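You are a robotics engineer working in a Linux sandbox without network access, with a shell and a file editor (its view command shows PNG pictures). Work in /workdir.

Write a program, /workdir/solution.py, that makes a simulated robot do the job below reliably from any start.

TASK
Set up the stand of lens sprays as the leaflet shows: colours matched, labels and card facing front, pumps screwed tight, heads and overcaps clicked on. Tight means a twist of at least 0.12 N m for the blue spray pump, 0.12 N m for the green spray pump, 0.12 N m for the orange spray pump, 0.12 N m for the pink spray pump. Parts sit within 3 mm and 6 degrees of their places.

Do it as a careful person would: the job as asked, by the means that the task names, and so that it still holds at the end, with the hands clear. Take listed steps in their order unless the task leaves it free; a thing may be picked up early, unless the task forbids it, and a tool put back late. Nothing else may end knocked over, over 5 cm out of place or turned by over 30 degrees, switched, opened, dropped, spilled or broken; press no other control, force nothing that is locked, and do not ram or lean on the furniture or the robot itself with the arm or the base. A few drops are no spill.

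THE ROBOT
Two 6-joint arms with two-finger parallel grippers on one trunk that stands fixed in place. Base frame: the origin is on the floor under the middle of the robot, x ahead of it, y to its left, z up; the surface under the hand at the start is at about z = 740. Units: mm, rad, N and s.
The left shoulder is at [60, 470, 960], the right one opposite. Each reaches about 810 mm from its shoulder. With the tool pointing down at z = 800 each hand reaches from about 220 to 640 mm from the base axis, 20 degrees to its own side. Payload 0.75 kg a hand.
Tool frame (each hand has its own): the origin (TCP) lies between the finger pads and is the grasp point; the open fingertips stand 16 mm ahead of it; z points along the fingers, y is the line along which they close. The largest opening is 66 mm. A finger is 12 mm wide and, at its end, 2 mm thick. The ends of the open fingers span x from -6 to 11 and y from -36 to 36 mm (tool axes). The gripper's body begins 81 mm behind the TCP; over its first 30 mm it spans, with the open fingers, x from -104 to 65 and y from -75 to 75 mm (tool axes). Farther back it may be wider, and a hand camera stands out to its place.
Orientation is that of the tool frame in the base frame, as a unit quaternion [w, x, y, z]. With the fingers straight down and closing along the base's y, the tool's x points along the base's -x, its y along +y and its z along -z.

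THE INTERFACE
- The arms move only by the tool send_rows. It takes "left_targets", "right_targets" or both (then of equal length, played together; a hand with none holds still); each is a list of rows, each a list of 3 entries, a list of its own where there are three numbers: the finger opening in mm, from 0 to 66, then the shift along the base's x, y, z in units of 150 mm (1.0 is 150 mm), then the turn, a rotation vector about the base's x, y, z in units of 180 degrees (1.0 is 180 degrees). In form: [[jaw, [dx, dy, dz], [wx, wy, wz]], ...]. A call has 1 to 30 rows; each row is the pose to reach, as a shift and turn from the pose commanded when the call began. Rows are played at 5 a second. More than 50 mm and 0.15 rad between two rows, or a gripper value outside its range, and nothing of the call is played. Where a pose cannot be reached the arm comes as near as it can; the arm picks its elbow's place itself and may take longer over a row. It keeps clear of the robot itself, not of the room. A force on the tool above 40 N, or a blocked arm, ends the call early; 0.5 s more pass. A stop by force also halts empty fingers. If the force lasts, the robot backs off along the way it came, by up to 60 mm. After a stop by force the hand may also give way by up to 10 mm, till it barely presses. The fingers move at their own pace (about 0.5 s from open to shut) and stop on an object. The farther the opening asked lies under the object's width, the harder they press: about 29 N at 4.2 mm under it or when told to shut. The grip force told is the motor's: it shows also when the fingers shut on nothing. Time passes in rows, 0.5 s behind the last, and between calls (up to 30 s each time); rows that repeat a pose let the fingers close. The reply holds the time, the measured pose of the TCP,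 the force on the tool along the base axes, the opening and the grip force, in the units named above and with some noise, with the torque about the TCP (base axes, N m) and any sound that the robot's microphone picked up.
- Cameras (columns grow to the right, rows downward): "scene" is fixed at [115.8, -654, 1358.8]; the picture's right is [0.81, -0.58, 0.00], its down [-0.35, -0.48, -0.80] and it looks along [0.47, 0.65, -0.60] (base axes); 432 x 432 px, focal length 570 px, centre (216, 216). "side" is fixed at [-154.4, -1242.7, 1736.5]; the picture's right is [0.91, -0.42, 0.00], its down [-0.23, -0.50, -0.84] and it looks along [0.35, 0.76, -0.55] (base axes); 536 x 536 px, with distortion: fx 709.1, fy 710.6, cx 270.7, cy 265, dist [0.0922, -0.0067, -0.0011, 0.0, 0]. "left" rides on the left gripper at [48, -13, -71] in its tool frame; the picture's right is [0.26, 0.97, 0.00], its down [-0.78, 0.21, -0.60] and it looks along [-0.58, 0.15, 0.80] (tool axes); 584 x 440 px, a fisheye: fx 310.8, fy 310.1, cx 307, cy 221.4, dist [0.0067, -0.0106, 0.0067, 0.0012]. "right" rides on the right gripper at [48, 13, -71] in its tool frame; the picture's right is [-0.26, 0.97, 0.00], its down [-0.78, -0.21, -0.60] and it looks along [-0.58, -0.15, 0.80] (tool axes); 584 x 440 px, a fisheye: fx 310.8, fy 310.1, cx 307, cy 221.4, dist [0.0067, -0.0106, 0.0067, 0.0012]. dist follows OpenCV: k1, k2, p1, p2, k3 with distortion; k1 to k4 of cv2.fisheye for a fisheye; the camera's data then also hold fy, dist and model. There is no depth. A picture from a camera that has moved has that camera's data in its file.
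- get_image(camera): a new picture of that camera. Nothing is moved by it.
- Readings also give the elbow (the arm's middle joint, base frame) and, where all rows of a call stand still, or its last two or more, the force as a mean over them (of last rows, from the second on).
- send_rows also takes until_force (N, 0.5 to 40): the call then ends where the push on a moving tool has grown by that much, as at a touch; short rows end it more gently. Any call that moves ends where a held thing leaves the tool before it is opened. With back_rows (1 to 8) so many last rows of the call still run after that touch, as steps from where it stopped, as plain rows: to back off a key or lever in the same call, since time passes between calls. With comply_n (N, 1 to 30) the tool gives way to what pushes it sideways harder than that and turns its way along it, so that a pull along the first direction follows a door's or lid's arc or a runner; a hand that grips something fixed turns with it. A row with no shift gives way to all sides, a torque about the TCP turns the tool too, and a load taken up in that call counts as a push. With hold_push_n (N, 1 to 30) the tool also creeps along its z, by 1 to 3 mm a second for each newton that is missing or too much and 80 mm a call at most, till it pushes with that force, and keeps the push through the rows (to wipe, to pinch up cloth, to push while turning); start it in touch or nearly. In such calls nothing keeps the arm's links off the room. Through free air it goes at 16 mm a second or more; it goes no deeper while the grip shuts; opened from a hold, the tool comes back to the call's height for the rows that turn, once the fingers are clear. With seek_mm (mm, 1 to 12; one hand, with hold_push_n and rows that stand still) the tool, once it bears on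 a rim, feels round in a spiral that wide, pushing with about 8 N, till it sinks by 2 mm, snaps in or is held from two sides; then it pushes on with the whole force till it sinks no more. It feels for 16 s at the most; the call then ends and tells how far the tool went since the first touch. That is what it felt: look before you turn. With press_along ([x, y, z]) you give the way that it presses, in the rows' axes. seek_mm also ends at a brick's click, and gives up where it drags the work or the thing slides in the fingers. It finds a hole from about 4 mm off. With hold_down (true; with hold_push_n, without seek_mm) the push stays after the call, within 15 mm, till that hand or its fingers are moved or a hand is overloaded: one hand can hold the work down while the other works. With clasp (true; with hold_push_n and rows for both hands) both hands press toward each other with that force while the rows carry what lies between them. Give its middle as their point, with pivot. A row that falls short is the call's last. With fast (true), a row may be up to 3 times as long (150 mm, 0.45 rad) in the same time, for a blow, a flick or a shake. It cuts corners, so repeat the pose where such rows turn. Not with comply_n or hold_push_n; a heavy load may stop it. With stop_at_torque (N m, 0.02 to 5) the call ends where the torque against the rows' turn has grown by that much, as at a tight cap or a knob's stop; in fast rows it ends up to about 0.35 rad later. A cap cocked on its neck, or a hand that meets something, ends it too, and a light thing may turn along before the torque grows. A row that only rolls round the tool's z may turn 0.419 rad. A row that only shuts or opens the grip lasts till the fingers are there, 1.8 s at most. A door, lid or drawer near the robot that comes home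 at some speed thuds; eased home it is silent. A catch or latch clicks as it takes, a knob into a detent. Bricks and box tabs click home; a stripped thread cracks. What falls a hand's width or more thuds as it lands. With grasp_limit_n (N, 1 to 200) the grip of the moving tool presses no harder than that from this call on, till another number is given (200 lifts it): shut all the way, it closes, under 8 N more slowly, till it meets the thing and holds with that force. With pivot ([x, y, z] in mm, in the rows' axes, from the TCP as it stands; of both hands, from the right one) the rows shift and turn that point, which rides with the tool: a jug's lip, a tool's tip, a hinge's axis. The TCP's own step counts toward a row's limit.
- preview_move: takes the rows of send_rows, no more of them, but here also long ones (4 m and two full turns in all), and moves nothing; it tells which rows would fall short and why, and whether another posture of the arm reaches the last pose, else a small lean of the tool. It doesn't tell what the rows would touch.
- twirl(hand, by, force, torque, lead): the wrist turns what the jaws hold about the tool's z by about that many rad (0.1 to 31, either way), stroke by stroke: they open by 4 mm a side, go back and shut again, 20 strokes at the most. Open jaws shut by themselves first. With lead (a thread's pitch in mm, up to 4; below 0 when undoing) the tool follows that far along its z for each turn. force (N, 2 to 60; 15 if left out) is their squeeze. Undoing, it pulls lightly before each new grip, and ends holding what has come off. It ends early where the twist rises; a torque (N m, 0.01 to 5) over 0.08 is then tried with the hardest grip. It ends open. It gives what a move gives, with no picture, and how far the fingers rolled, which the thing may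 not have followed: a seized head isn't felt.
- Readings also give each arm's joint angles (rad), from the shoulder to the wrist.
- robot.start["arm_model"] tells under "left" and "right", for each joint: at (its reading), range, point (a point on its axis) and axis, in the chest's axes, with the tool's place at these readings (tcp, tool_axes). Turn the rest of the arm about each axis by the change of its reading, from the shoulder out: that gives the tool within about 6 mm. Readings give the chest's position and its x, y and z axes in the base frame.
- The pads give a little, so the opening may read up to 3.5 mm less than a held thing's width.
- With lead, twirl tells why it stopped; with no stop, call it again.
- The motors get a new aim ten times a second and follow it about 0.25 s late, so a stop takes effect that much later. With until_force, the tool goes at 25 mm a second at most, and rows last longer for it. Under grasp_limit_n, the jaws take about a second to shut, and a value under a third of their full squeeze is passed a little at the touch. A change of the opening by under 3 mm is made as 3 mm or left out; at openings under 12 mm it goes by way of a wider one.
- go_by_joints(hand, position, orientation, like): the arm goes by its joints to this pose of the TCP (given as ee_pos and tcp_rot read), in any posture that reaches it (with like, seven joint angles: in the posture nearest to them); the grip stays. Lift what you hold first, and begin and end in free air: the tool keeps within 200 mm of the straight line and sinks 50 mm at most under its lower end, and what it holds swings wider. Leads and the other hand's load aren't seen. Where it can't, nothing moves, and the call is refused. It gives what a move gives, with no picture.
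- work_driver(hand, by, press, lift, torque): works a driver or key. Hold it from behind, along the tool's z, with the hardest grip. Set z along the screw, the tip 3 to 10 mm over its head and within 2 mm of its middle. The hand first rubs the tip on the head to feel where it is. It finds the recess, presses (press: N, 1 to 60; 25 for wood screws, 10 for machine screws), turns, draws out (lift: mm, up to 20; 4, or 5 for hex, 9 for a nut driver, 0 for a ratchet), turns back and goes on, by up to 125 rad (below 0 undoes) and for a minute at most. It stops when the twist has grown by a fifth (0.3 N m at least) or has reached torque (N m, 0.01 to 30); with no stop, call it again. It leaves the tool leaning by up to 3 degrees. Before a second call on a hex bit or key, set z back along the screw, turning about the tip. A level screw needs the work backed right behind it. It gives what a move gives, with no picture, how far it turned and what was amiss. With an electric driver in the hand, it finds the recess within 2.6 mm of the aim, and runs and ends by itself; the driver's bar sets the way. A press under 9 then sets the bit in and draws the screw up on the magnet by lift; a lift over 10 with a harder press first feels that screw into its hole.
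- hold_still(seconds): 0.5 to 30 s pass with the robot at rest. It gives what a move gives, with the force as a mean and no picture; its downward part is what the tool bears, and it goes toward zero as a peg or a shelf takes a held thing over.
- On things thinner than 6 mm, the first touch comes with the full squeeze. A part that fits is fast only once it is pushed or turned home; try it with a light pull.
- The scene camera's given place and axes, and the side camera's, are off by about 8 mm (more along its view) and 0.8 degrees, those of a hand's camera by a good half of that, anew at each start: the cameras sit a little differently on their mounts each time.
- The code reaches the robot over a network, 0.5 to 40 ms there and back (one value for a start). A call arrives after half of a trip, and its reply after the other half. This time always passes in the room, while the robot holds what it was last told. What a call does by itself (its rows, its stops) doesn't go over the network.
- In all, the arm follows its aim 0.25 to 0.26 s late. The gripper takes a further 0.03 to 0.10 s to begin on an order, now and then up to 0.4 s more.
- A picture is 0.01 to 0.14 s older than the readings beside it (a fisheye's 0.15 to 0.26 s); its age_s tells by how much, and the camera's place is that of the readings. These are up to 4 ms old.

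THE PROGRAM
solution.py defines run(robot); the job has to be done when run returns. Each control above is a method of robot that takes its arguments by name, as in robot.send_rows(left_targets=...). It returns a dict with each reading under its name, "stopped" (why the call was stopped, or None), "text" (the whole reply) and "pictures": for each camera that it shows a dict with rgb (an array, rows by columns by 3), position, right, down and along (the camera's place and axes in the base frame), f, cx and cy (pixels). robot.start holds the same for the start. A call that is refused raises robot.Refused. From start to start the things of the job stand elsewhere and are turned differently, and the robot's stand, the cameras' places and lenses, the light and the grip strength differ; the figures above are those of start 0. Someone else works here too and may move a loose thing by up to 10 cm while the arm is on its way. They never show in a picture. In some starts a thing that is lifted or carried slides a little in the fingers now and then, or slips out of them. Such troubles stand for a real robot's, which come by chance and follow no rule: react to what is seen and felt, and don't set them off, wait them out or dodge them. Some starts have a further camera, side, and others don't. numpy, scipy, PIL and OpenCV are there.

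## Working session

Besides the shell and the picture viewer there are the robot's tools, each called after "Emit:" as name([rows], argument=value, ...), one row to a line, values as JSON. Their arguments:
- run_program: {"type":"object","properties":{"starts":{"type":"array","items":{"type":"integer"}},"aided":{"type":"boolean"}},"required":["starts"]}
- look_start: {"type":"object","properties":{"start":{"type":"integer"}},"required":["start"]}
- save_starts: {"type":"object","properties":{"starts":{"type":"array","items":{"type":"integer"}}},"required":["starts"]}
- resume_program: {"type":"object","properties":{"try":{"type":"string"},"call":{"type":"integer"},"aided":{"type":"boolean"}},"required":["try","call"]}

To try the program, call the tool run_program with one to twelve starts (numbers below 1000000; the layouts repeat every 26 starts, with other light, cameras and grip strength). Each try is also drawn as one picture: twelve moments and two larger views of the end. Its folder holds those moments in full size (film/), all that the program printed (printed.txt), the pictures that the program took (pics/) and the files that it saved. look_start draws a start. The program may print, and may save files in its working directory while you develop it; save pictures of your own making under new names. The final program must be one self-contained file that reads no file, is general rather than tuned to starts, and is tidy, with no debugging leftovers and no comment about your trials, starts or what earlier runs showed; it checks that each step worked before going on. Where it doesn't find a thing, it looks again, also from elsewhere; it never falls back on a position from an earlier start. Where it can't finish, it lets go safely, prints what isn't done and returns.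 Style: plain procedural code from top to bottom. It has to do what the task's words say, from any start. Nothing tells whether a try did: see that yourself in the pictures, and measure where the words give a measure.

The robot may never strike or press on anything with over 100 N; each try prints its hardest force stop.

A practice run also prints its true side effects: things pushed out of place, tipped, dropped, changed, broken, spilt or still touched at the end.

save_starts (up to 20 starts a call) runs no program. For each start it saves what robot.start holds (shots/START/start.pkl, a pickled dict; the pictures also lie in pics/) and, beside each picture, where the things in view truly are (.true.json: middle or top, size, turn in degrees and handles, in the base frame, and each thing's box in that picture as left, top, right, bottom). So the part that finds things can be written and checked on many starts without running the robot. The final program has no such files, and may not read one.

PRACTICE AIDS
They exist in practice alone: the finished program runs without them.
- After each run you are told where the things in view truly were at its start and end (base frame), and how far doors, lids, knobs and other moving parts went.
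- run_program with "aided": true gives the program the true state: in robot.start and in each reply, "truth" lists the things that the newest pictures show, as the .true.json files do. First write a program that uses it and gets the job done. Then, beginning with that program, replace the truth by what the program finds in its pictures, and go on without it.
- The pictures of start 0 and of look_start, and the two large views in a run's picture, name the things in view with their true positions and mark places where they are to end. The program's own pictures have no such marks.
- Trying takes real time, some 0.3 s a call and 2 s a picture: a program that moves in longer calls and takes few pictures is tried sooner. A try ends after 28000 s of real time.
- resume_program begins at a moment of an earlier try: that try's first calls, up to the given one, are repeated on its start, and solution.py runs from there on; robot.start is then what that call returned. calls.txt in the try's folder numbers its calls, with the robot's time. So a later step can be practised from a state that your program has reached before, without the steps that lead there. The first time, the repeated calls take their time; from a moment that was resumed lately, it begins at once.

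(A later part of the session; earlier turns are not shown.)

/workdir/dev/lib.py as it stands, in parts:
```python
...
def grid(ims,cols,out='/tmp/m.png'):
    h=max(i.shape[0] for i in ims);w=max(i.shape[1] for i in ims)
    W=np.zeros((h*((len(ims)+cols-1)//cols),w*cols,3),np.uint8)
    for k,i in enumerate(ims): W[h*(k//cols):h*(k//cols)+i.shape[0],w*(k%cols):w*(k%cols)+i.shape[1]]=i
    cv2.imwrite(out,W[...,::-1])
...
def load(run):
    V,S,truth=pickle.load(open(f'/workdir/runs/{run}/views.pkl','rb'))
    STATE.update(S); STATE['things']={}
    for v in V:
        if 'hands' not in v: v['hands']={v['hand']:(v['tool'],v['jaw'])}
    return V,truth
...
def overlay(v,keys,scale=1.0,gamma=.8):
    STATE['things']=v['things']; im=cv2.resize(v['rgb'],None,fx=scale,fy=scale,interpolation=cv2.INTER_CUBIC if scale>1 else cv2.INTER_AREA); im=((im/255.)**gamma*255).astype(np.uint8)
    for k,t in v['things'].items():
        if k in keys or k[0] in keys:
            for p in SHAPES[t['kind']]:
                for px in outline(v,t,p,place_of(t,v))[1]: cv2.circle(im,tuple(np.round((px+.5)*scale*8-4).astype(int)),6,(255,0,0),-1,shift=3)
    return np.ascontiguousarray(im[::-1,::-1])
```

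```bash
cd /workdir && cat src/i_ops.py
```

```text
# ---------------------------------------------------------------- taking and setting down

GRIP = {"bottle": 20, "pump": 20, "head": 200, "cap": 200, "card": 200}


def fit_resting(thing, views, wide=4.0, high=1.5):
    b = thing["pose"]
    lean = 0.02 * (thing["kind"] == "card")
    quality = fit(thing, views, [wide, wide, high, lean, lean, (0.04 if thing["kind"] in HOLDS else 0.005) * wide * has_heading(thing)], 2 * wide)
    if thing["kind"] == "stand":
        for kind in FIXED:
            STATE["things"][kind, None]["pose"] = thing["pose"]
    note("rest fit", name_of(thing), quality, thing["pose"][:3, 3] - b[:3, 3], rotvec(thing["pose"][:3, :3] @ b[:3, :3].T) / DEG)
    return quality


def fit_held(thing, views):
    """Measures how a thing sits in the fingers, which it may have slid in."""
    begin, trials = thing["pose"], []
    if opening(thing["hand"]) < thing["width"] - max(1.2, 0.2 * thing["width"]):
        raise Failed(f"the {name_of(thing)} has slipped out")
    swivel = np.r_[0, 0, 0, np.abs(begin[:3, 2])] * {"head": 0.04, "card": 0.03}.get(thing["kind"], 0)
    for spread, reach, merit in (([1.5, 0.4, 1.5, 0.02, 0.05, 0.02], 4, 1), ([4, 0.4, 4, 0.02, 0.2, 0.02], 10, 0.8)):
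        thing["pose"] = begin
        trials.append((merit * fit(thing, views, spread + swivel, reach), thing["pose"]))
    quality, thing["pose"] = max(trials, key=lambda trial: trial[0])
    note("held fit", name_of(thing), trials[0][0], trials[1][0], thing["pose"][:3, 3] - begin[:3, 3], rotvec(thing["pose"][:3, :3] @ begin[:3, :3].T) / DEG)
    return quality


def grip(hand, force):
    play(hand, [], jaw=0, rest=7, grasp_limit_n=force)
    return opening(hand)


def is_free(hand, tool, jaw=None, margin=8.0):
    return joint_room(hand, tool) > 0 and clearance(hand, tool[None], jaw)[0] > margin


def close_in(hand, thing, grasp, jaw):
    """Brings the open fingers round a thing, and measures its place on the way."""
    tool, views = thing["pose"] @ grasp, []
    if thing["kind"] == "card":
        stops = [moved(backed_off(tool, 2), -aside * thing["pose"][:3, 0]) for aside in (80, 40)] + [backed_off(tool, 1.2)]
    else:
        stops = [backed_off(tool, 2.5), backed_off(tool, 1.2)]
    stops = [stop for stop in stops if is_free(hand, stop, jaw, 3)] or [backed_off(tool)]
    begin = thing["pose"][:3, 3]
    for stop in stops:
        travel(hand, moved(stop, thing["pose"][:3, 3] - begin), jaw=jaw)
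        views.append(look(hand))
        if fit_resting(thing, views if thing["kind"] == "card" else views[-1:]) < 0.18:
            raise Failed(f"the {name_of(thing)} is not where it was")
    slide(hand, moved(backed_off(thing["pose"] @ grasp, 0.3), 8 * UP), pace=12, rest=1)
    if thing["kind"] != "card":
        fit_resting(thing, [views[-1], look(hand)], 2)
    slide(hand, moved(thing["pose"] @ grasp, 4 * UP), pace=6)
    descend(hand, thing["pose"] @ grasp, PAD + (0, 0, 10), within=0.8)


def take(thing, plan):
    """Grips a thing as planned; from the other hand, if that one holds it."""
    hand, kind, giver = plan["hand"], thing["kind"], thing.get("hand")
    if not giver:
        park(OTHER[hand])
    thing.update(pose=place_of(thing), hand=None)
    try:
        close_in(hand, thing, plan["take"], min(plan["width"] + (26 if plan["askew"] or kind == "card" else 12), 66))
        width = grip(hand, GRIP[kind])
        note("width", width, STATE["reading"][hand + "_gripper_force"])
        if not max(plan["width"] - 4, 1) < width < plan["width"] + (5 if plan["askew"] else 2.5):
            raise Failed(f"the fingers did not close on the {name_of(thing)}")
    except Failed:
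        if giver:
            thing.update(pose=inverse(tool_pose(giver)) @ thing["pose"], hand=giver)
        raise
    if giver:
        withdraw(giver, 30)
    thing.update(pose=inverse(tool_pose(hand)) @ thing["pose"], hand=hand, base=None, width=min(width, plan["width"] - 1))
    if not giver:
        slide(hand, moved(tool_pose(hand), LIFT[kind] * UP), step=6, pace=8, rest=1)
    centre_in_hand(thing, plan)
    if kind != "card":
        fit_held(thing, [look(hand)])


def centre_in_hand(thing, plan):
    """The closing fingers centre a thing between them and square it to their faces."""
    nominal, now = inverse(plan["grasp"]), thing["pose"]
    contact = apply(plan["grasp"], PAD + (0, 0, 8))
    rot = turn(1, rotvec(now[:3, :3] @ nominal[:3, :3].T)[1]) @ nominal[:3, :3]
    thing["pose"] = pose(apply(now, contact) * (1, 0, 1) + (0, PAD[1], 0) - rot @ contact, rot)


def withdraw(hand, jaw):
    """Opens the fingers and backs off as far as there is room."""
    set_jaw(hand, jaw)
    for tool in [backed_off(tool_pose(hand), share) for share in (1.3, 1, 0.6)] + [moved(tool_pose(hand), 25 * UP)]:
        if joint_room(hand, tool) > -0.05:
            return slide(hand, tool, pace=8, rest=1)


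def let_go(thing, base=None):
    hand = thing["hand"]
    drive(hand, [joints(hand)], pace=4)
    thing.update(pose=place_of(thing), hand=None, base=base)
    withdraw(hand, thing["width"] + (22 if thing["kind"] == "card" else 12))
    return hand


def tool_for(thing, goal, height=0.0):
    return moved(goal @ inverse(thing["pose"]), height * UP)


def best_goal(thing, goals, height=20.0):
    """Of several goals for a held thing, the one that its hand reaches best."""
    hand, tools = thing["hand"], tool_for(thing, np.array(goals))
    room = np.minimum(joint_room(hand, tools), joint_room(hand, moved(tools, height * UP)))
    gap = np.full(len(tools), -np.inf)
    if (room > -0.08).any():
        gap[room > -0.08] = clearance(hand, tools[room > -0.08], opening(hand) + 10, loaded=False, alone=True)
    if gap.max() < -2:
        raise Failed(f"the {name_of(thing)} cannot be brought to its place as it is held")
    reach = solve_joints(hand, tools)[:, 2]
    return goals[np.argmax(np.minimum(gap, 4) + 8 * np.minimum(room, 0.3) + 3 * np.minimum(reach, 1.2))]


def set_down(thing, goal):
    """Sets a held thing down on the mat."""
    hand = thing["hand"]
    travel(hand, tool_for(thing, goal, 22))
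    fit_held(thing, [look(hand)])
    slide(hand, tool_for(thing, goal, 9), pace=6)
    descend(hand, tool_for(thing, goal), thing["pose"][:3, 3], 4, -6, 3, 2)
    let_go(thing)
    thing["pose"] = pose(thing["pose"][:3, 3], goal[:3, :3])
    if fit_resting(thing, [look(hand)], 3, 2) < 0.2:
        thing["sure"] = False


def line_up(thing, goal, base, height):
    """Brings a held thing right over its goal on a base, as the hand's camera sees both; returns that goal."""
    hand = thing["hand"]
    above = tool_for(thing, goal, height + 15)
    back = moved(above, 6 * UP - 28 * unit(above[:3, 2] * (1, 1, 0)))
    travel(hand, back if is_free(hand, back, margin=3) else moved(above, 10 * UP))
    views = [look(hand)]
    fit_held(thing, views)
    slide(hand, tool_for(thing, goal, height + 15), pace=10, rest=1)
    views.append(look(hand))
    if fit_held(thing, views[1:]) < 0.12:
        raise Failed(f"the {name_of(thing)} is not seen in the hand")
    on_base = apply(inverse(base["pose"]), goal[:3, 3])
    if fit_resting(base, views, 3, 2.5) < 0.15:
        raise Failed(f"the {name_of(base)} is not where it was")
    return best_goal(thing, [pose(apply(base["pose"], on_base), goal[:3, :3])], height)


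def come_down(thing, goal, gate, lowest, step=4.0):
    """Lowers a held thing from above a gate till it bears on something; returns its height over the goal."""
    hand = thing["hand"]
    drive(hand, solve_joints(hand, np.array([tool_for(thing, goal, gate + up) for up in (6, 16, 10, 5)])), pace=4)
    learn_bias(hand)
    height = descend(hand, tool_for(thing, goal), thing["pose"][:3, 3], gate, lowest, step)
    note("  down", name_of(thing), place_of(thing)[:3, 3] - goal[:3, 3], STATE["reading"][hand + "_wrist_force"])
    return height


def along_sight(thing, goal, rise):
    """A goal moved along the camera's line of sight, where its place is least sure, till it is so much higher."""
    sight = goal[:3, 3] - (tool_for(thing, goal, 15) @ STATE["lens"][thing["hand"]]["mount"])[:3, 3]
    return moved(goal, np.clip(rise, -3, 3) * sight / min(sight[2], -0.45 * norm(sight)))


def tries_round(thing, goal, step):
    """A goal and others a little beside it, first along the way that the hand points."""
    ahead = unit(tool_for(thing, goal)[:3, 2] * (1, 1, 0))
    return [moved(goal, step * (a * ahead + b * np.cross(UP, ahead))) for a, b in ((0, 0), (1, 0), (-1, 0), (0, 1), (0, -1))]


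def insert(thing, goal, base, gates, passed, step):
    """Lowers a held thing through narrow gates; where it bears on a rim, it is lifted and tried anew."""
    for _ in range(3):
        goal = line_up(thing, goal, base, gates[0])
        height = come_down(thing, goal, gates[0], -5) if len(gates) == 1 else pass_gates(thing, goal, gates)
        if height < passed:
            return goal
        gate = min(gates, key=lambda gate: abs(gate - height))
        for trial in tries_round(thing, along_sight(thing, goal, height - gate), step):
            if pass_gates(thing, trial, [lower for lower in gates if lower <= gate]) < passed:
                return trial
        slide(thing["hand"], moved(tool_pose(thing["hand"]), (gates[0] - gate + 22) * UP), pace=6)
    raise Failed(f"the {name_of(thing)} does not go into its place")


def pass_gates(thing, goal, gates):
    if len(gates) == 1:
        return come_down(thing, goal, gates[0], -5)
    height = come_down(thing, goal, gates[0], gates[0] - 12)
    return height if height > gates[0] - 9 else descend(thing["hand"], tool_for(thing, goal), thing["pose"][:3, 3], gates[1], -5)


def press(thing, steps):
    """Leans on a held thing by so many steps of a few newtons, or till it snaps home."""
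    hand, begin, snaps = thing["hand"], place_of(thing)[:3, 3], STATE["snaps"]
    for _ in range(steps):
        push = jacobian(hand, joints(hand), begin)[:3].T @ (-3.5 * UP) / STIFFNESS
        play(hand, [STATE["aim"][hand] + push], pace=3, rest=2)
        note("   press", place_of(thing)[:3, 3] - begin, STATE["reading"][hand + "_mean force"])
        if STATE["snaps"] > snaps or STATE["reading"][hand + "_wrist_force"][2] > 34 or norm(place_of(thing)[:3, 3] - begin) > 9:
            break


def pick_up(thing, goals, necks=()):
    """Takes a thing in a grasp that suits one of its goals; where none does, it is set down on the way."""
    for _ in range(5):
        if not thing["sure"]:
            inspect(thing)
        stations = way_stations(thing) + [frame for bottle in necks for frame in turned(bottle["pose"] @ pose(62 * UP), 30)]
        if thing["sure"]:
            plan = plan_move(thing, goals, stations)
        else:
            plan = plan_move(thing, [frame for frame in stations if norm(rotvec(frame[:3, :3] @ thing["pose"][:3, :3].T)) > 1])
        if plan is None:
            raise Failed(f"no way is found to move the {name_of(thing)}")
        note("PLAN", name_of(thing), STATE["dbg"])
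        take(thing, plan)
        if plan["last"] and thing["sure"]:
            return plan["goal"]
        under = [bottle for bottle in necks if norm((bottle["pose"] - plan["goal"])[:2, 3]) < 1]
        if under:
            drop_in(thing, plan["goal"], under[0])
        else:
            set_down(thing, plan["goal"])
    raise Failed(f"the {name_of(thing)} could not be taken the right way round")


def clear_hands(thing):
    """After a mishap: sets down what the hands hold, and frees them."""
    for hand in HANDS:
        load = load_of(hand)
        if load and opening(hand) < load["width"] - max(1.2, 0.2 * load["width"]):
            load.update(pose=place_of(load), hand=None, sure=False)
            load["pose"] = moved(load["pose"], (MAT_TOP + 15 - middle_of(load)[2]) * UP)
            STATE["things"].pop((load["kind"], load["colour"]))
        elif load and load["kind"] != "card":
            slide(hand, moved(tool_pose(hand), LIFT[load["kind"]] * UP), pace=8)
            rot = place_of(load)[:3, :3]
            as_held = [resting(load["kind"], spot, turn(2, yaw * DEG) @ rot) for spot in free_spots(load) for yaw in range(0, 360, 30)]
            try:
                goal = best_goal(load, way_stations(load) or as_held)
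            except Failed:
                goal = best_goal(load, as_held)
            set_down(load, goal)
        if not load_of(hand) and clearance(hand, tool_pose(hand)[None])[0] < 15:
            withdraw(hand, max(opening(hand) + 12, STATE["jaw"][hand]))
    thing["sure"] = False


def attempt(step, thing, tries=4):
    """Does a step on a thing, if need be several times; tells whether it worked."""
    for _ in range(tries):
        try:
            step(thing)
            return True
        except Failed as trouble:
            print(f"{name_of(thing)}: {trouble}")
            note("TROUBLE", step.__name__, BASE[0] + len(TEXTS))
        for _ in range(3):
            try:
                clear_hands(thing)
                break
            except Failed as trouble:
                print(f"while freeing the hands: {trouble}")
    return False
```

```bash
cd /workdir && cat src/j_job.py; cat dev/dbg.py dev/common.py dev/e12.py dev/save.py dev/sub.py dev/lib.py
```

```text
# ---------------------------------------------------------------- the steps of the leaflet

TWIST = 0.12


def part(kind, colour=None):
    return STATE["things"][kind, colour]


def pocket(colour):
    return part("stand")["pose"] @ pose((-14, 90 - 60 * COLOURS.index(colour), 10))


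def on_top(base, height):
    """The place on a base at a height, facing the way that the stand faces."""
    return pose(apply(base["pose"], height * UP), part("stand")["pose"][:3, :3])


def misplacement(thing, base, goal, hand):
    """Looks how far a thing that was let go lies off its goal on a base: the shift, and the turn about the upright."""
    on_base, views = apply(inverse(base["pose"]), goal[:3, 3]), [look(hand)]
    back = backed_off(tool_pose(hand), 1.2)
    if is_free(hand, back):
        slide(hand, back, rest=1)
        views.append(look(hand))
    thing["pose"] = pose(thing["pose"][:3, 3], goal[:3, :3])
    if min(fit_resting(base, views, 2, 2), fit_resting(thing, views, 2, 3)) < 0.15:
        raise Failed(f"the {name_of(thing)} is not seen in its place")
    shift = thing["pose"][:3, 3] - apply(base["pose"], on_base)
    note("MISS", name_of(thing), shift, rotvec(thing["pose"][:3, :3] @ part("stand")["pose"][:3, :3].T)[2] / DEG)
    return shift, rotvec(thing["pose"][:3, :3] @ part("stand")["pose"][:3, :3].T)[2]


def stand_bottle(bottle):
    stand = part("stand")
    goal = insert(bottle, pick_up(bottle, [pocket(bottle["colour"])]), stand, [20], 6, 2.0)
    shift, yaw = misplacement(bottle, stand, pocket(bottle["colour"]), let_go(bottle, stand))
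    if norm(shift) > 4.5 or abs(yaw) > 6 * DEG:
        raise Failed("it does not sit in its pocket")
    bottle["pose"] = pose(pocket(bottle["colour"])[:3, 3] + shift * (0.4, 0.4, 0), bottle["pose"][:3, :3])


def drop_in(pump, goal, bottle):
    """Sets a held pump loosely on a bottle's neck."""
    goal = insert(pump, best_goal(pump, turned(goal, 15), 80), bottle, [62, 12], 9, 1.5)
    shift, _ = misplacement(pump, bottle, on_top(bottle, 68), let_go(pump, bottle))
    if norm(shift) > 4.5:
        raise Failed("it does not sit on the neck")


def screwing_arc(pump):
    """The hand, and its grasps along the best stroke round a pump's collar."""
    best = (-np.inf, None, None)
    for hand in HANDS:
        for pitch in (35, 45, 55, 65):
            rots = aimed(np.arange(170, -171, -10) * DEG, pitch * DEG)
            grasps = pose(10.5 * UP - rots @ (PAD + (0, 0, 10)), rots)
            tools = moved(grasps, pump["pose"][:3, 3])
            cost = posture_cost(hand, tools, "head")
            cost[clearance(hand, moved(tools, -6 * UP), 36, (pump,), alone=True) < 0] = np.inf
            for count in (13, 10, 7, 4):
                merits = count / 2 - np.lib.stride_tricks.sliding_window_view(cost, count).max(1)
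                if merits.max() > best[0]:
                    best = (merits.max(), hand, grasps[merits.argmax():][:count])
    if best[1] is None:
        raise Failed("neither hand can turn it")
    return best[1:]


def stroke(hand, pump, grasps, force):
    """Turns the fingers round a pump, shut with a force or open, and goes back; returns the twists read."""
    middle, twists = pump["pose"][:3, 3], []
    if force:
        grip(hand, force)
    for piece in np.array_split(solve_joints(hand, moved(grasps[1:], middle)), min(len(grasps) - 1, 6)):
        drive(hand, piece, force=-2 * UP * bool(force), point=middle, pace=12, rest=1)
        twists.append(STATE["reading"][hand + "_ft_torque"][2])
    drive(hand, [joints(hand)])
    set_jaw(hand, 36)
    drive(hand, solve_joints(hand, moved(grasps[::-1], middle + 2 * UP)), pace=25)
    learn_bias(hand)
    return np.array(twists)


def screw_tight(pump, bottle):
    """Turns a pump down its thread stroke by stroke, till the fingers slip at well over the twist asked for."""
    hand, grasps = screwing_arc(pump)
    note("ARC", hand, len(grasps), np.arctan2(grasps[0, 1, 2], grasps[0, 0, 2]) / DEG, np.arcsin(-grasps[0, 2, 2]) / DEG)
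    park(OTHER[hand])
    pump["pose"] = pose(pump["pose"][:3, 3])
    close_in(hand, pump, grasps[0], 36)
    free, turns, force, firm = stroke(hand, pump, grasps, 0), 0.0, 14.0, 0
    while turns < 7:
        fit_resting(pump, [look(hand)], 1.5, 1.0)
        descend(hand, pump["pose"] @ grasps[0], PAD + (0, 0, 10), within=0.8)
        twists = stroke(hand, pump, grasps, force) - free
        turns += (len(grasps) - 1) / 36
        twist = np.mean(twists[len(twists) // 3:])
        note("STROKE", turns, force, twist, twists, pump["pose"][2, 3] - bottle["pose"][2, 3])
        firm = firm + 1 if twist > 1.35 * TWIST else 0
        if firm == 2:
            break
        if not firm and (twist > 0.07 or turns > 4):
            force = min(force * 1.35, 40)
    withdraw(hand, 36)
    shift, _ = misplacement(pump, bottle, on_top(bottle, 62), hand)
    if firm < 2 or norm(shift) > 3.5:
        raise Failed("it is not screwed home tight")
    pump["pose"] = on_top(bottle, 62)


def fit_pump(pump):
    bottle = part("bottle", pump["colour"])
    if pump.get("base") is bottle and not pump["sure"]:
        inspect(pump)
    if pump.get("base") is not bottle:
        taken = [other.get("base") for other in STATE["things"].values()]
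        necks = [other for other in STATE["things"].values()
                 if other["kind"] == "bottle" and other.get("base") and other is not bottle and not among(other, taken)]
        drop_in(pump, pick_up(pump, turned(on_top(bottle, 62), 15), necks), bottle)
    mark("screw_" + pump["colour"])
    screw_tight(pump, bottle)


def feel_round(head, goal):
    """Lets the arm feel for the stem in a small spiral; returns the head's height over its goal."""
    call("send_rows", **{head["hand"] + "_targets": [[0, [0, 0, 0], [0, 0, 0]]] * 3}, hold_push_n=8, seek_mm=3, press_along=[0, 0, -1])
    note("  sought", place_of(head)[:3, 3] - goal[:3, 3])
    height = (place_of(head) - goal)[2, 3]
    resume(head["hand"])
    return height


def click_head(head):
    """The stem's top is first touched beside the socket, which tells its true height and so its true place."""
    pump = part("pump", head["colour"])
    goal, snaps = pick_up(head, [on_top(pump, 25)]), STATE["snaps"]
    mark("head_" + head["colour"])
    for _ in range(3):
        goal = line_up(head, on_top(pump, 25), pump, 5)
        rim = come_down(head, moved(goal, 4 * tool_for(head, goal)[:3, 1] * (1, 1, 0)), 7, -2, 2.0)
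        goal = along_sight(head, goal, rim - 4.9)
        for number, trial in enumerate(tries_round(head, goal, 1.2)):
            come_down(head, trial, 5, -3, 2.0)
            if STATE["snaps"] == snaps:
                press(head, 2)
            sunk = rim - (place_of(head) - goal)[2, 3] - np.clip(rim - 4.9, -3, 3)
            if STATE["snaps"] == snaps and sunk < 2.3 and number >= 2:
                sunk = 4.9 - feel_round(head, goal)
            if STATE["snaps"] == snaps and sunk >= 2.3:
                press(head, 12)
            if STATE["snaps"] > snaps or sunk >= 2.3:
                break
        if STATE["snaps"] > snaps:
            break
        slide(head["hand"], moved(tool_pose(head["hand"]), 22 * UP), pace=6)
    else:
        raise Failed("it does not click on")
    shift, yaw = misplacement(head, pump, on_top(pump, 25), let_go(head, pump))
    if norm(shift) > 3.5 or abs(yaw) > 6 * DEG:
        raise Failed("it does not sit right on its pump")
    head["pose"] = on_top(pump, 25)


def click_cap(cap):
    pump = part("pump", cap["colour"])
    goal, snaps = pick_up(cap, turned(on_top(pump, 14.9), 15)), STATE["snaps"]
    for _ in range(3):
        insert(cap, best_goal(cap, turned(on_top(pump, 14.9), 15), 45), pump, [24], 9, 2.0)
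        if STATE["snaps"] == snaps:
            press(cap, 12)
        if STATE["snaps"] > snaps:
            break
        slide(cap["hand"], moved(tool_pose(cap["hand"]), 35 * UP), pace=6)
    else:
        raise Failed("it does not click on")
    cap["pose"], hand = cap["pose"], let_go(cap, pump)
    cap["pose"] = on_top(pump, 14.9)
    shift, _ = misplacement(cap, pump, on_top(pump, 14.9), hand)
    if norm(shift) > 3.5:
        raise Failed("it does not sit right on its pump")


def sight_card(card, view):
    """Measures from the free hand's picture how the held card lies to the stand."""
    stand, known = part("stand"), part("stand")["pose"]
    quality = fit(stand, [view], [3, 3, 3, 0.006, 0.006, 0.008])
    fix, stand["pose"] = known @ inverse(stand["pose"]), known
    tool, jaw = view["hands"][view["hand"]]
    view["eye"], view["hands"][view["hand"]] = fix @ view["eye"], (fix @ tool, jaw)
    if min(quality, fit_held(card, [view])) < 0.2:
        raise Failed("the card is not seen over the stand")


def slot_card(card, place, depth):
    """Puts the card into a groove with its far corner first, watched by the other hand's camera."""
    stand = part("stand")
    goal = stand["pose"] @ pose(place)
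    if not card.get("hand"):
        plan = plan_move(card, [goal])
        if plan is None:
            between = stand["pose"] @ pose((-70, 0, 150))
            plan = plan_move(card, [between])
            if plan is None:
                raise Failed("no way is found to take it")
            note("PLAN card", STATE["dbg"])
            take(card, plan)
            travel(card["hand"], tool_for(card, between))
            plan = plan_move(card, [goal], hands=[OTHER[card["hand"]]])
            if plan is None:
                raise Failed("no way is found to hand it over")
        note("PLAN card", STATE["dbg"])
        take(card, plan)
    mark("card_held")
    hand, far = card["hand"], SIDE[card["hand"]]
    corner = np.array([0, 110 * far, 0])
    tilted = goal @ pose(corner - (0, 1.0 * far, 0), turn(0, -3.5 * DEG * far)) @ pose(-corner)
    park(OTHER[hand])
    travel(hand, tool_for(card, tilted, depth + 20))
    seen = apply(goal, [corner + (0, 0, depth + 4), corner * 0.7 + (0, 0, depth + 70), corner * 0.1 + (0, 0, depth + 90)])
    view = watch(OTHER[hand], seen, [card, stand], toward=apply(goal, (-1, far, 0.8)) - goal[:3, 3], away=220)
    if view is None:
        raise Failed("the groove cannot be watched")
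    sight_card(card, view)
    for aside in (0, 0, 0.6, -0.6, 0, 1.2, -1.2, 0.6, -0.6, 1.8, -1.8, 0):
        trial = moved(tilted, aside * goal[:3, 0])
        drive(hand, solve_joints(hand, np.array([tool_for(card, trial, depth + up) for up in (16, 11, 7)])), pace=4)
        learn_bias(hand)
        for _ in range(12):
            sight_card(card, look(OTHER[hand]))
            miss = (apply(place_of(card), corner) - apply(trial, corner)) @ goal[:3, :3] - depth * UP
            note("  corner", miss, rotvec(place_of(card)[:3, :3] @ trial[:3, :3].T) / DEG)
            lined = abs(miss[0]) < 0.45 and abs(miss[1]) < 1.2
            if miss[2] < -2 or (miss[2] < 0.6 and not lined):
                break
            steer(hand, tool_for(card, trial), apply(card["pose"], corner), min(miss[2] - 2, 3) if miss[2] > 3 else 2 * lined, 0.7 * (miss[2] > 0.6))
        if miss[2] < -2:
            break
    else:
        raise Failed("its corner does not find the groove")
    mark("card_in")
    trial = moved(tilted, miss[0] * goal[:3, 0] + aside * goal[:3, 0] + 1.0 * far * goal[:3, 1])
    for height in np.arange(depth - 6, 0, -4):
        for _ in range(2):
            steer(hand, tool_for(card, trial), apply(card["pose"], corner), 2, 0.5)
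        sight_card(card, look(OTHER[hand]))
        note("  going", apply(inverse(goal) @ place_of(card), [corner, -corner]).ravel(), STATE["reading"][hand + "_wrist_force"])
    drive(hand, line_to(hand, tool_for(card, goal, -1), 2), pace=2)
    sight_card(card, look(OTHER[hand]))
    note("  level", apply(inverse(goal) @ place_of(card), [corner, -corner]).ravel(), STATE["reading"][hand + "_wrist_force"])
    if apply(inverse(goal) @ place_of(card), [corner, -corner])[:, 2].max() > depth - 6:
        slide(hand, moved(tool_pose(hand), 30 * UP), pace=5)
        raise Failed("it does not go into the groove")
    let_go(card, stand)
    view = look(OTHER[hand])
    fit_resting(stand, [view], 2, 2)
    fit_resting(card, [view], 2, 3)
    shift = apply(inverse(stand["pose"] @ pose(place)) @ card["pose"], [corner, -corner])
    note("MISS card", shift.ravel(), rotvec(card["pose"][:3, :3]) / DEG)
    if np.abs(shift[:, 2]).max() > 3:
        raise Failed("it does not sit down in the groove")


def card_to_slot(card):
    slot_card(card, SLOT, 20)


def card_to_holder(card):
    slot_card(card, GROOVE, 18)
import pickle, time, copy, base64, zlib
np.set_printoptions(precision=2, suppress=True, linewidth=170)
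VIEWS=[]; TEXTS=[]; MARKS={}; BASE=[0]; TRUTH=[None]
_look=look
def look(hand):
    v=_look(hand); v['things']=copy.deepcopy(STATE['things']); v['truth']=TRUTH[0]; VIEWS.append(v); return v
def snapshot():
    s={k:v for k,v in STATE.items() if k not in('robot','dbg','views')}; s['lens']={h:dict(v,rgb=np.zeros((440,584,0))) for h,v in s.get('lens',{}).items()}; s['reading']={k:v for k,v in s['reading'].items() if k!='pictures'}
    return copy.deepcopy(s)
def mark(name):
    MARKS[name]=(BASE[0]+len(TEXTS),snapshot()); print('MARK',name,MARKS[name][0])
def dump():
    pickle.dump((VIEWS,snapshot(),STATE['robot'].start.get('truth')),open('views.pkl','wb'))
    pickle.dump(TEXTS,open('texts.pkl','wb')); mark('end'); pickle.dump(MARKS,open('marks.pkl','wb'))
def note(*a):
    print('%4d'%len(VIEWS),*[str(x).replace('np.float64','').replace('np.int64','') if not isinstance(x,float) else round(x,2) for x in a])
_call=call
def call(name,**k):
    r=_call(name,**k); TEXTS.append((name,r['text'])); TRUTH[0]=r.get('truth')
    extra=[l for l in r['text'].split('\n') if not l.startswith(('clock','left_','right_','chest','left joints','right joints'))]
    if extra and name!='get_image' and name!='go_by_joints': note('  SAID',' | '.join(extra)[:200])
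    return r
def restore(robot):
    n,s=pickle.loads(zlib.decompress(base64.b64decode(SAVED))); STATE['snaps']=0; STATE.update(s); STATE['robot']=robot; BASE[0]=n
    if not STATE.get('lens'): STATE['lens']={h:look(h) for h in HANDS}
    return STATE['things']
KIND={'bottle':'bottle','pump':'pump','head':'head','overcap':'cap','card':'card'}
def from_truth(truth):
    th={}
    for t in truth:
        w=t['name'].split()
        if w[-1] not in KIND: continue
        kind=KIND[w[-1]]; col=w[0] if kind!='card' else None
        R=turn(2,(t['yaw']+90)*DEG)
        if t['tilt']>45: R=turn(2,t['yaw']*DEG)@turn(1,90*DEG)
        cz={'bottle':37,'pump':-10,'head':7,'cap':13.5,'card':85}[kind]
        th[kind,col]=dict(kind=kind,colour=col,pose=pose(np.array(t['centre'])-R@[0,0,cz],R))
    C=th['card',None]['pose'][:3,3]
    for k in ('stand','fixtures','mat'): th[k,None]=dict(kind=k,colour=None,pose=pose(C+(-117,-160,-1)))
    return th
def aided_world(robot):
    take_over(robot)
    views=survey()
    tr={}
    for r in [robot.start]+[call('get_image',camera='scene')]:
        for t in r['truth']: tr[t['name']]=t
    th=STATE['things']=from_truth(tr.values())
    for k,t in th.items():
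        if k[0] in('fixtures','mat'): continue
        fit(t,views,[4,4,3,0,0.03*(k[0]=='card'),0.2*has_heading(t)])
    for k in('fixtures','mat'): th[k,None]['pose']=th['stand',None]['pose']
    return th
def truth(*names):
    r=call('get_image',camera='scene')
    for t in r['truth']:
        if any(n in t['name'] for n in names): note('TRUE',t['name'],t['centre'],t['yaw'],t['tilt'],t['foot_top_z'])
def seat(col): return STATE['things']['stand',None]['pose']@pose((-14,90-60*COLOURS.index(col),10))
def run(robot):
  try:
    take_over(robot); parts=find_all(survey()); mark('found')
    for k,t in parts.items():
        if not t['sure']: note('unsure',k,middle_of(t))
    card=part('card')
    if attempt(card_to_slot,card,2) and part('stand')['pose'][0,3]<550:
        mark('parked'); attempt(card_to_holder,card,2)
  finally: dump()
import pickle,sys,base64,zlib,os
run,name=sys.argv[1:3]
if os.path.exists(f'runs/{run}/marks.pkl'): m=pickle.load(open(f'runs/{run}/marks.pkl','rb'))[name]
else:
    s=pickle.load(open(f'runs/{run}/views.pkl','rb'))[1]; s['reading'].pop('pictures',None); s['reading'].pop('truth',None); m=(int(name),s)
open('dev/saved.py','w').write('SAVED=%r\n'%base64.b64encode(zlib.compress(pickle.dumps(m))))
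print('call',m[0])
def sub(f,*pairs):
    s=open(f).read()
    for a,b in zip(pairs[::2],pairs[1::2]):
        assert s.count(a)==1,(f,a,s.count(a)); s=s.replace(a,b)
    open(f,'w').write(s)
def cut(f,a,b,new=''):
    s=open(f).read(); i=s.index(a); j=s.index(b,i) if b else len(s); open(f,'w').write(s[:i]+new+s[j:])
import pickle,time,sys,glob
exec(''.join(open(f).read() for f in sorted(glob.glob('/workdir/src/[a-y]_*.py'))))
np.set_printoptions(precision=2,suppress=True,linewidth=170)
def grid(ims,cols,out='/tmp/m.png'):
    h=max(i.shape[0] for i in ims);w=max(i.shape[1] for i in ims)
    W=np.zeros((h*((len(ims)+cols-1)//cols),w*cols,3),np.uint8)
    for k,i in enumerate(ims): W[h*(k//cols):h*(k//cols)+i.shape[0],w*(k%cols):w*(k%cols)+i.shape[1]]=i
    cv2.imwrite(out,W[...,::-1])
def crop(v,centre,half,size=300,pts=(),gamma=1.0,text=None):
    s=size/(2*half); c=np.asarray(centre,float)
    M=np.array([[-s,0,size/2+s*c[0]],[0,-s,size/2+s*c[1]]])
    im=cv2.warpAffine(v['rgb'],M,(size,size),flags=cv2.INTER_CUBIC)
    if gamma!=1: im=((im/255.)**gamma*255).astype(np.uint8)
    for P,col in pts:
        for p in np.reshape(P,(-1,2)): cv2.circle(im,tuple(np.round((M@[*p,1])*8).astype(int)),8,col,-1,shift=3)
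    if text: cv2.putText(im,str(text),(2,12),0,0.45,(255,255,0))
    return im
def load(run):
    V,S,truth=pickle.load(open(f'/workdir/runs/{run}/views.pkl','rb'))
    STATE.update(S); STATE['things']={}
    for v in V:
        if 'hands' not in v: v['hands']={v['hand']:(v['tool'],v['jaw'])}
    return V,truth
exec(open('/workdir/dev/common.py').read())
def show(v,thing,half=None,size=300,gamma=1.0,text=None,edges=True):
    fr=place_of(thing,v); pts=[]; parts=SHAPES[thing['kind']]
    for p in parts:
        P,px,n=outline(v,thing,p,fr)
        if len(P): pts.append((px,(255,255,255)))
    allp=project(v,apply(fr,np.vstack([p['corners'] for p in parts if p['paint']])))
    c=(allp.min(0)+allp.max(0))/2
    return crop(v,c,half or np.ptp(allp,axis=0).max()*.7+4,size,pts if edges else (),gamma,text)
def plane_view(v,origin,ex,ey,half,res,step,gamma=.8):
    hx,hy=half
    U,W=np.meshgrid(np.arange(-hx,hx,res),np.arange(-hy,hy,res))
    P=origin+U[...,None]*np.asarray(ex,float)-W[...,None]*np.asarray(ey,float)
    im=cv2.remap(v['rgb'],project(v,P).astype(np.float32),None,cv2.INTER_CUBIC); im=((im/255.)**gamma*255).astype(np.uint8); o=im.copy()
    for g in np.arange(-(hx//step)*step,hx,step): x=int(round((g+hx)/res)); cv2.line(o,(x,0),(x,9999),(255,255,255) if g else (255,0,0),1)
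    for g in np.arange(-(hy//step)*step,hy,step): x=int(round((g+hy)/res)); cv2.line(o,(0,x),(9999,x),(255,255,255) if g else (255,0,0),1)
    return cv2.addWeighted(im,.65,o,.35,0)
def side_view(v,origin,half,res,step,gamma=.8):
    d=unit((origin-v['eye'][:3,3])*(1,1,0)); return plane_view(v,origin,np.cross(d,UP),UP,half,res,step,gamma)
def overlay(v,keys,scale=1.0,gamma=.8):
    STATE['things']=v['things']; im=cv2.resize(v['rgb'],None,fx=scale,fy=scale,interpolation=cv2.INTER_CUBIC if scale>1 else cv2.INTER_AREA); im=((im/255.)**gamma*255).astype(np.uint8)
    for k,t in v['things'].items():
        if k in keys or k[0] in keys:
            for p in SHAPES[t['kind']]:
                for px in outline(v,t,p,place_of(t,v))[1]: cv2.circle(im,tuple(np.round((px+.5)*scale*8-4).astype(int)),6,(255,0,0),-1,shift=3)
    return np.ascontiguousarray(im[::-1,::-1])
```

```bash
cd /workdir && cat runs/019_start15/printed.txt | cut -c1-220 | tail -40; python3 - <<'E'
import pickle
T=pickle.load(open('/workdir/runs/019_start15/texts.pkl','rb'))
for i in range(48,min(len(T),72)):
    n,t=T[i]
    L=[l for l in t.split('\n') if l.startswith(('left_ee','left_wrist','left_grip_w','left_joint','left joints','clock')) or not l.startswith(('left','right','chest'))]
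    print(i,n,' | '.join(L)[:330])
E
```

```text
MARK found 48
  22 unsure ('bottle', 'pink') [482.88 -22.97 781.51]
  22 unsure ('head', 'blue') [ 541.5  -355.25  755.11]
  22 unsure ('head', 'pink') [ 583.68 -265.95  755.5 ]
  22 PLAN card ([('left', (3), [([-73.0, 20.0], '', 17.9), ([-91.0, 20.0], '', 4.3)])], (17))
  23 rest fit card 0.65 [ 3.76 -1.28  4.19] [-0.3  -0.79  0.09]
  24 rest fit card 0.56 [-1.16  0.52 -0.53] [ 0.05 -0.09 -0.13]
  25 rest fit card 0.53 [-0.1  -0.19 -0.68] [ 0.12  0.2  -0.08]
  25 width 6.0 32.6
  25   SAID stops so far: 1, the hardest at 40 N | stopped in row 3 (left hand): the force on the tool passed its limit at 40 N (the readings are from after the stop); the commanded pose is now the measured one
card: the left arm was stopped: stopped in row 3 (left hand): the force on the tool passed its limit at 40 N (the readings are from after the stop); the commanded pose is now the measured one
  25 TROUBLE card_to_slot 66
MARK card_held 66
  25   SAID stops so far: 1, the hardest at 40 N
  25   SAID stops so far: 1, the hardest at 40 N
  26 held fit card 0.06 0.12 [ 12.14  -0.31 -29.22] [-1.91 17.92 -0.59]
card: the card is not seen over the stand
  26 TROUBLE card_to_slot 69
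MARK end 69
48 send_rows clock: 91.4 | left_ee_pos: [304.2, 430.3, 1015.1] | left_wrist_force: [5.3, -1.8, 2.0] | left_grip_width: 66.0 | left_joint angles: [0.204, -0.536, 0.0, 2.243, -0.058, 1.173, 0.22]
49 send_rows clock: 95.6 | left_ee_pos: [582.0, 225.4, 949.2] | left_wrist_force: [-4.9, 1.6, 0.2] | left_grip_width: 29.0 | left_joint angles: [0.134, 0.611, 0.0, 1.471, 1.388, 1.072, -1.937] | left joints allow a turn about the tool's z of: [1.047, -4.887]
50 get_image taken
51 send_rows clock: 96.8 | left_ee_pos: [623.9, 225.2, 953.9] | left_wrist_force: [-11.2, 1.3, 1.3] | left_grip_width: 29.0 | left_joint angles: [0.124, 0.744, 0.0, 1.211, 1.318, 1.117, -1.798] | left joints allow a turn about the tool's z of: [1.222, -4.712]
52 get_image taken
53 send_rows clock: 98.2 | left_ee_pos: [676.4, 204.0, 937.4] | left_wrist_force: [-15.0, 1.8, 1.5] | left_grip_width: 29.0 | left_joint angles: [0.152, 0.986, 0.0, 0.792, 1.229, 1.119, -1.599] | left joints allow a turn about the tool's z of: [1.396, -4.538]
54 get_image taken
55 send_rows clock: 99.7 | left_ee_pos: [679.0, 178.9, 920.8] | left_wrist_force: [-14.7, 2.6, 1.9] | left_grip_width: 29.0 | left_joint angles: [0.194, 1.047, 0.0, 0.733, 1.243, 1.079, -1.609] | left joints allow a turn about the tool's z of: [1.396, -4.538]
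56 send_rows clock: 101.0 | left_ee_pos: [683.1, 173.7, 906.6] | left_wrist_force: [-15.9, 4.5, 2.3] | left_grip_width: 29.0 | left_joint angles: [0.202, 1.093, 0.0, 0.691, 1.239, 1.065, -1.6] | left joints allow a turn about the tool's z of: [1.396, -4.538]
57 send_rows clock: 101.9 | left_ee_pos: [682.2, 172.2, 907.0] | left_wrist_force: [-2.1, -0.3, 1.7] | left_grip_width: 29.0 | left_joint angles: [0.204, 1.094, 0.0, 0.686, 1.244, 1.068, -1.611] | left joints allow a turn about the tool's z of: [1.396, -4.538]
58 send_rows clock: 102.8 | left_ee_pos: [682.9, 172.4, 906.0] | left_wrist_force: [-1.1, 0.4, 2.2] | left_grip_width: 29.0 | left_joint angles: [0.204, 1.096, 0.0, 0.686, 1.244, 1.065, -1.606] | left joints allow a turn about the tool's z of: [1.396, -4.538]
59 send_rows clock: 103.8 | left_ee_pos: [681.5, 171.2, 904.2] | left_wrist_force: [-16.4, 3.6, 2.1] | left_grip_width: 29.0 | left_joint angles: [0.204, 1.105, 0.0, 0.675, 1.244, 1.075, -1.597] | left joints allow a turn about the tool's z of: [1.396, -4.538]
60 send_rows clock: 104.7 | left_ee_pos: [682.7, 171.3, 904.4] | left_wrist_force: [-14.2, 2.5, 2.5] | left_grip_width: 29.0 | left_joint angles: [0.204, 1.11, 0.0, 0.665, 1.241, 1.077, -1.599] | left joints allow a turn about the tool's z of: [1.396, -4.538]
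61 send_rows clock: 105.4 | left_ee_pos: [682.2, 171.8, 903.8] | left_wrist_force: [1.0, -0.9, -0.2] | left_grip_width: 29.0 | left_joint angles: [0.204, 1.11, 0.0, 0.667, 1.237, 1.079, -1.595] | left joints allow a turn about the tool's z of: [1.396, -4.538]
62 send_rows clock: 107.5 | left_ee_pos: [681.3, 171.8, 903.5] | left_wrist_force: [-2.4, 1.1, 1.7] | left_grip_width: 6.0 | left_joint angles: [0.202, 1.11, 0.0, 0.667, 1.234, 1.084, -1.609] | left joints allow a turn about the tool's z of: [1.396, -4.538]
63 send_rows clock: 109.8 | left_ee_pos: [677.1, 166.3, 920.5] | left_wrist_force: [4.3, -1.8, -8.8] | left_grip_width: 5.0 | left_joint angles: [0.213, 1.096, 0.0, 0.621, 1.185, 1.119, -1.562] | left joints allow a turn about the tool's z of: [1.396, -4.538]
64 send_rows clock: 110.8 | left_ee_pos: [671.4, 161.8, 925.3] | left_wrist_force: [-15.2, 2.8, 2.0] | left_grip_width: 4.8 | left_joint angles: [0.222, 1.07, 0.0, 0.653, 1.176, 1.117, -1.592] | left joints allow a turn about the tool's z of: [1.396, -4.538] | stops so far: 1, the hardest at 40 N | stopped in row 3 (left hand): the force on 
65 go_by_joints clock: 111.6 | left_ee_pos: [672.0, 161.9, 925.3] | left_wrist_force: [17.5, -3.7, -6.6] | left_grip_width: 4.6 | left_joint angles: [0.223, 1.07, 0.0, 0.654, 1.178, 1.114, -1.593] | stops so far: 1, the hardest at 40 N
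66 send_rows clock: 113.6 | left_ee_pos: [614.4, 50.5, 989.1] | left_wrist_force: [-4.1, 8.1, 8.0] | left_grip_width: 2.9 | left_joint angles: [0.417, 1.143, 0.0, 0.272, 1.011, 1.222, -1.211] | left joints allow a turn about the tool's z of: [1.92, -4.189] | stops so far: 1, the hardest at 40 N
67 send_rows clock: 117.3 | left_ee_pos: [613.4, 48.9, 989.4] | left_wrist_force: [-2.5, 6.8, 7.0] | left_grip_width: 2.9 | left_joint angles: [0.419, 1.147, 0.0, 0.264, 1.011, 1.223, -1.208] | stops so far: 1, the hardest at 40 N
68 get_image taken
```

```bash
cd /workdir && sed -n 60,70p runs/019_start15/calls.txt | cut -c1-700; ls runs/019_start15 runs/019_start15/film; python3 - <<'E'
import pickle
T=pickle.load(open('/workdir/runs/019_start15/texts.pkl','rb'))
print(T[63][1]); print(T[64][1])
E
```

```text
60 103.8 s send_rows
61 104.7 s send_rows
62 105.4 s send_rows
63 107.5 s send_rows
64 109.8 s send_rows
65 110.8 s send_rows
66 111.6 s go_by_joints
67 113.6 s send_rows
68 117.3 s send_rows
69 117.3 s get_image
runs/019_start15:
calls.txt
film
film.png
marks.pkl
pics
printed.txt
solution.py
texts.pkl
views.pkl

runs/019_start15/film:
00_0s.png
01_6s.png
02_17s.png
03_26s.png
04_31s.png
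05_44s.png
06_51s.png
07_91s.png
08_97s.png
09_102s.png
10_114s.png
11_117s.png
clock: 109.8
left_ee_pos: [677.1, 166.3, 920.5]
left_tcp_rot: [0.432, 0.531, 0.646, -0.338]
left_wrist_force: [4.3, -1.8, -8.8]
left_ft_torque: [0.07, -0.17, -0.44]
left_grip_width: 5.0
left_gripper_force: 32.8
left_joint angles: [0.213, 1.096, 0.0, 0.621, 1.185, 1.119, -1.562]
left_elbow: [347.1, 408.1, 1044.1]
right_ee_pos: [303.4, -431.9, 1016.9]
right_tcp_rot: [0.136, -0.019, 0.99, -0.013]
right_wrist_force: [4.8, 1.3, 2.4]
right_ft_torque: [0.01, 0.24, -0.06]
right_grip_width: 66.0
right_gripper_force: 0.0
right_joint angles: [0.22, -0.541, 0.0, 2.241, -0.086, 1.182, 0.202]
right_elbow: [-41.0, -493.0, 1248.1]
left joints allow a turn about the tool's z of: [1.396, -4.538]
chest position: [0.1, -0.1, 959.9]
chest axes: [[1.0, 0.0, -0.0001], [0.0, 1.0, 0.0], [0.0001, 0.0, 1.0]]
clock: 110.8
left_ee_pos: [671.4, 161.8, 925.3]
left_tcp_rot: [0.432, 0.546, 0.637, -0.332]
left_wrist_force: [-15.2, 2.8, 2.0]
left_ft_torque: [0.21, -0.17, -0.45]
left_grip_width: 4.8
left_gripper_force: 32.6
left_joint angles: [0.222, 1.07, 0.0, 0.653, 1.176, 1.117, -1.592]
left_elbow: [345.2, 406.2, 1052.0]
right_ee_pos: [303.4, -432.1, 1017.0]
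right_tcp_rot: [0.136, -0.019, 0.99, -0.014]
right_wrist_force: [-0.8, -0.5, -0.5]
right_ft_torque: [0.06, -0.04, 0.01]
right_grip_width: 66.0
right_gripper_force: 0.1
right_joint angles: [0.222, -0.541, 0.0, 2.241, -0.087, 1.182, 0.206]
right_elbow: [-41.0, -493.0, 1248.1]
left joints allow a turn about the tool's z of: [1.396, -4.538]
chest position: [-0.0, -0.2, 959.9]
chest axes: [[1.0, 0.0, 0.0], [0.0, 1.0, 0.0], [0.0, 0.0, 1.0]]
stops so far: 1, the hardest at 40 N
stopped in row 3 (left hand): the force on the tool passed its limit at 40 N (the readings are from after the stop); the commanded pose is now the measured one
```

```bash
cd /workdir && python3 - <<'E'
exec(open('dev/lib.py').read())
ims=[cv2.imread('runs/019_start15/film/%s'%n)[...,::-1] for n in ('09_102s.png','11_117s.png')]
print(ims[0].shape)
V,_=load('019_start15')
grid(ims+[overlay(V[23],['card','fixtures']),overlay(V[24],['card','fixtures'])],2)
E
python3 - <<'E'
import json,glob
f=sorted(glob.glob('/workdir/shots/15/pics/*scene*.true.json')+glob.glob('/workdir/shots/15/*scene*.true.json'))
print(f)
d=json.load(open(f[0]))
for t in (d if isinstance(d,list) else d.get('things',d)): print({k:t[k] for k in t if k in('name','centre','size','yaw')})
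E
```

```text
(400, 640, 3)
['/workdir/shots/15/pics/000_scene.true.json']
{'name': 'blue atomiser bottle', 'centre': [468.0, 144.0, 786.0], 'size': [34.0, 34.0, 74.0], 'yaw': -173.0}
{'name': 'green atomiser bottle', 'centre': [489.0, -92.0, 786.0], 'size': [34.0, 34.0, 74.0], 'yaw': -110.0}
{'name': 'orange atomiser bottle', 'centre': [387.0, -52.0, 786.0], 'size': [34.0, 34.0, 74.0], 'yaw': -94.0}
{'name': 'pink atomiser bottle', 'centre': [481.0, -20.0, 786.0], 'size': [34.0, 34.0, 74.0], 'yaw': 65.0}
{'name': 'header card', 'centre': [690.0, 80.0, 835.0], 'size': [220.0, 3.0, 170.0], 'yaw': -90.0}
{'name': 'blue spray pump', 'centre': [688.0, -215.0, 795.0], 'size': [25.0, 25.0, 80.0], 'yaw': -90.0}
{'name': 'blue spray head', 'centre': [542.0, -353.0, 756.0], 'size': [14.0, 14.0, 14.0], 'yaw': 20.0}
{'name': 'blue overcap', 'centre': [469.0, -270.0, 760.0], 'size': [22.0, 22.0, 27.0], 'yaw': -161.0}
{'name': 'green spray pump', 'centre': [688.0, -335.0, 795.0], 'size': [25.0, 25.0, 80.0], 'yaw': -90.0}
{'name': 'green spray head', 'centre': [587.0, -347.0, 756.0], 'size': [14.0, 14.0, 14.0], 'yaw': 170.0}
{'name': 'green overcap', 'centre': [407.0, -271.0, 760.0], 'size': [22.0, 22.0, 27.0], 'yaw': -55.0}
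{'name': 'orange spray pump', 'centre': [688.0, -155.0, 795.0], 'size': [25.0, 25.0, 80.0], 'yaw': -90.0}
{'name': 'orange spray head', 'centre': [543.0, -270.0, 756.0], 'size': [14.0, 14.0, 14.0], 'yaw': -90.0}
{'name': 'orange overcap', 'centre': [483.0, -335.0, 762.0], 'size': [22.0, 22.0, 27.0], 'yaw': -90.0}
{'name': 'pink spray pump', 'centre': [688.0, -275.0, 795.0], 'size': [25.0, 25.0, 80.0], 'yaw': -90.0}
{'name': 'pink spray head', 'centre': [584.0, -263.0, 756.0], 'size': [14.0, 14.0, 14.0], 'yaw': -4.0}
```

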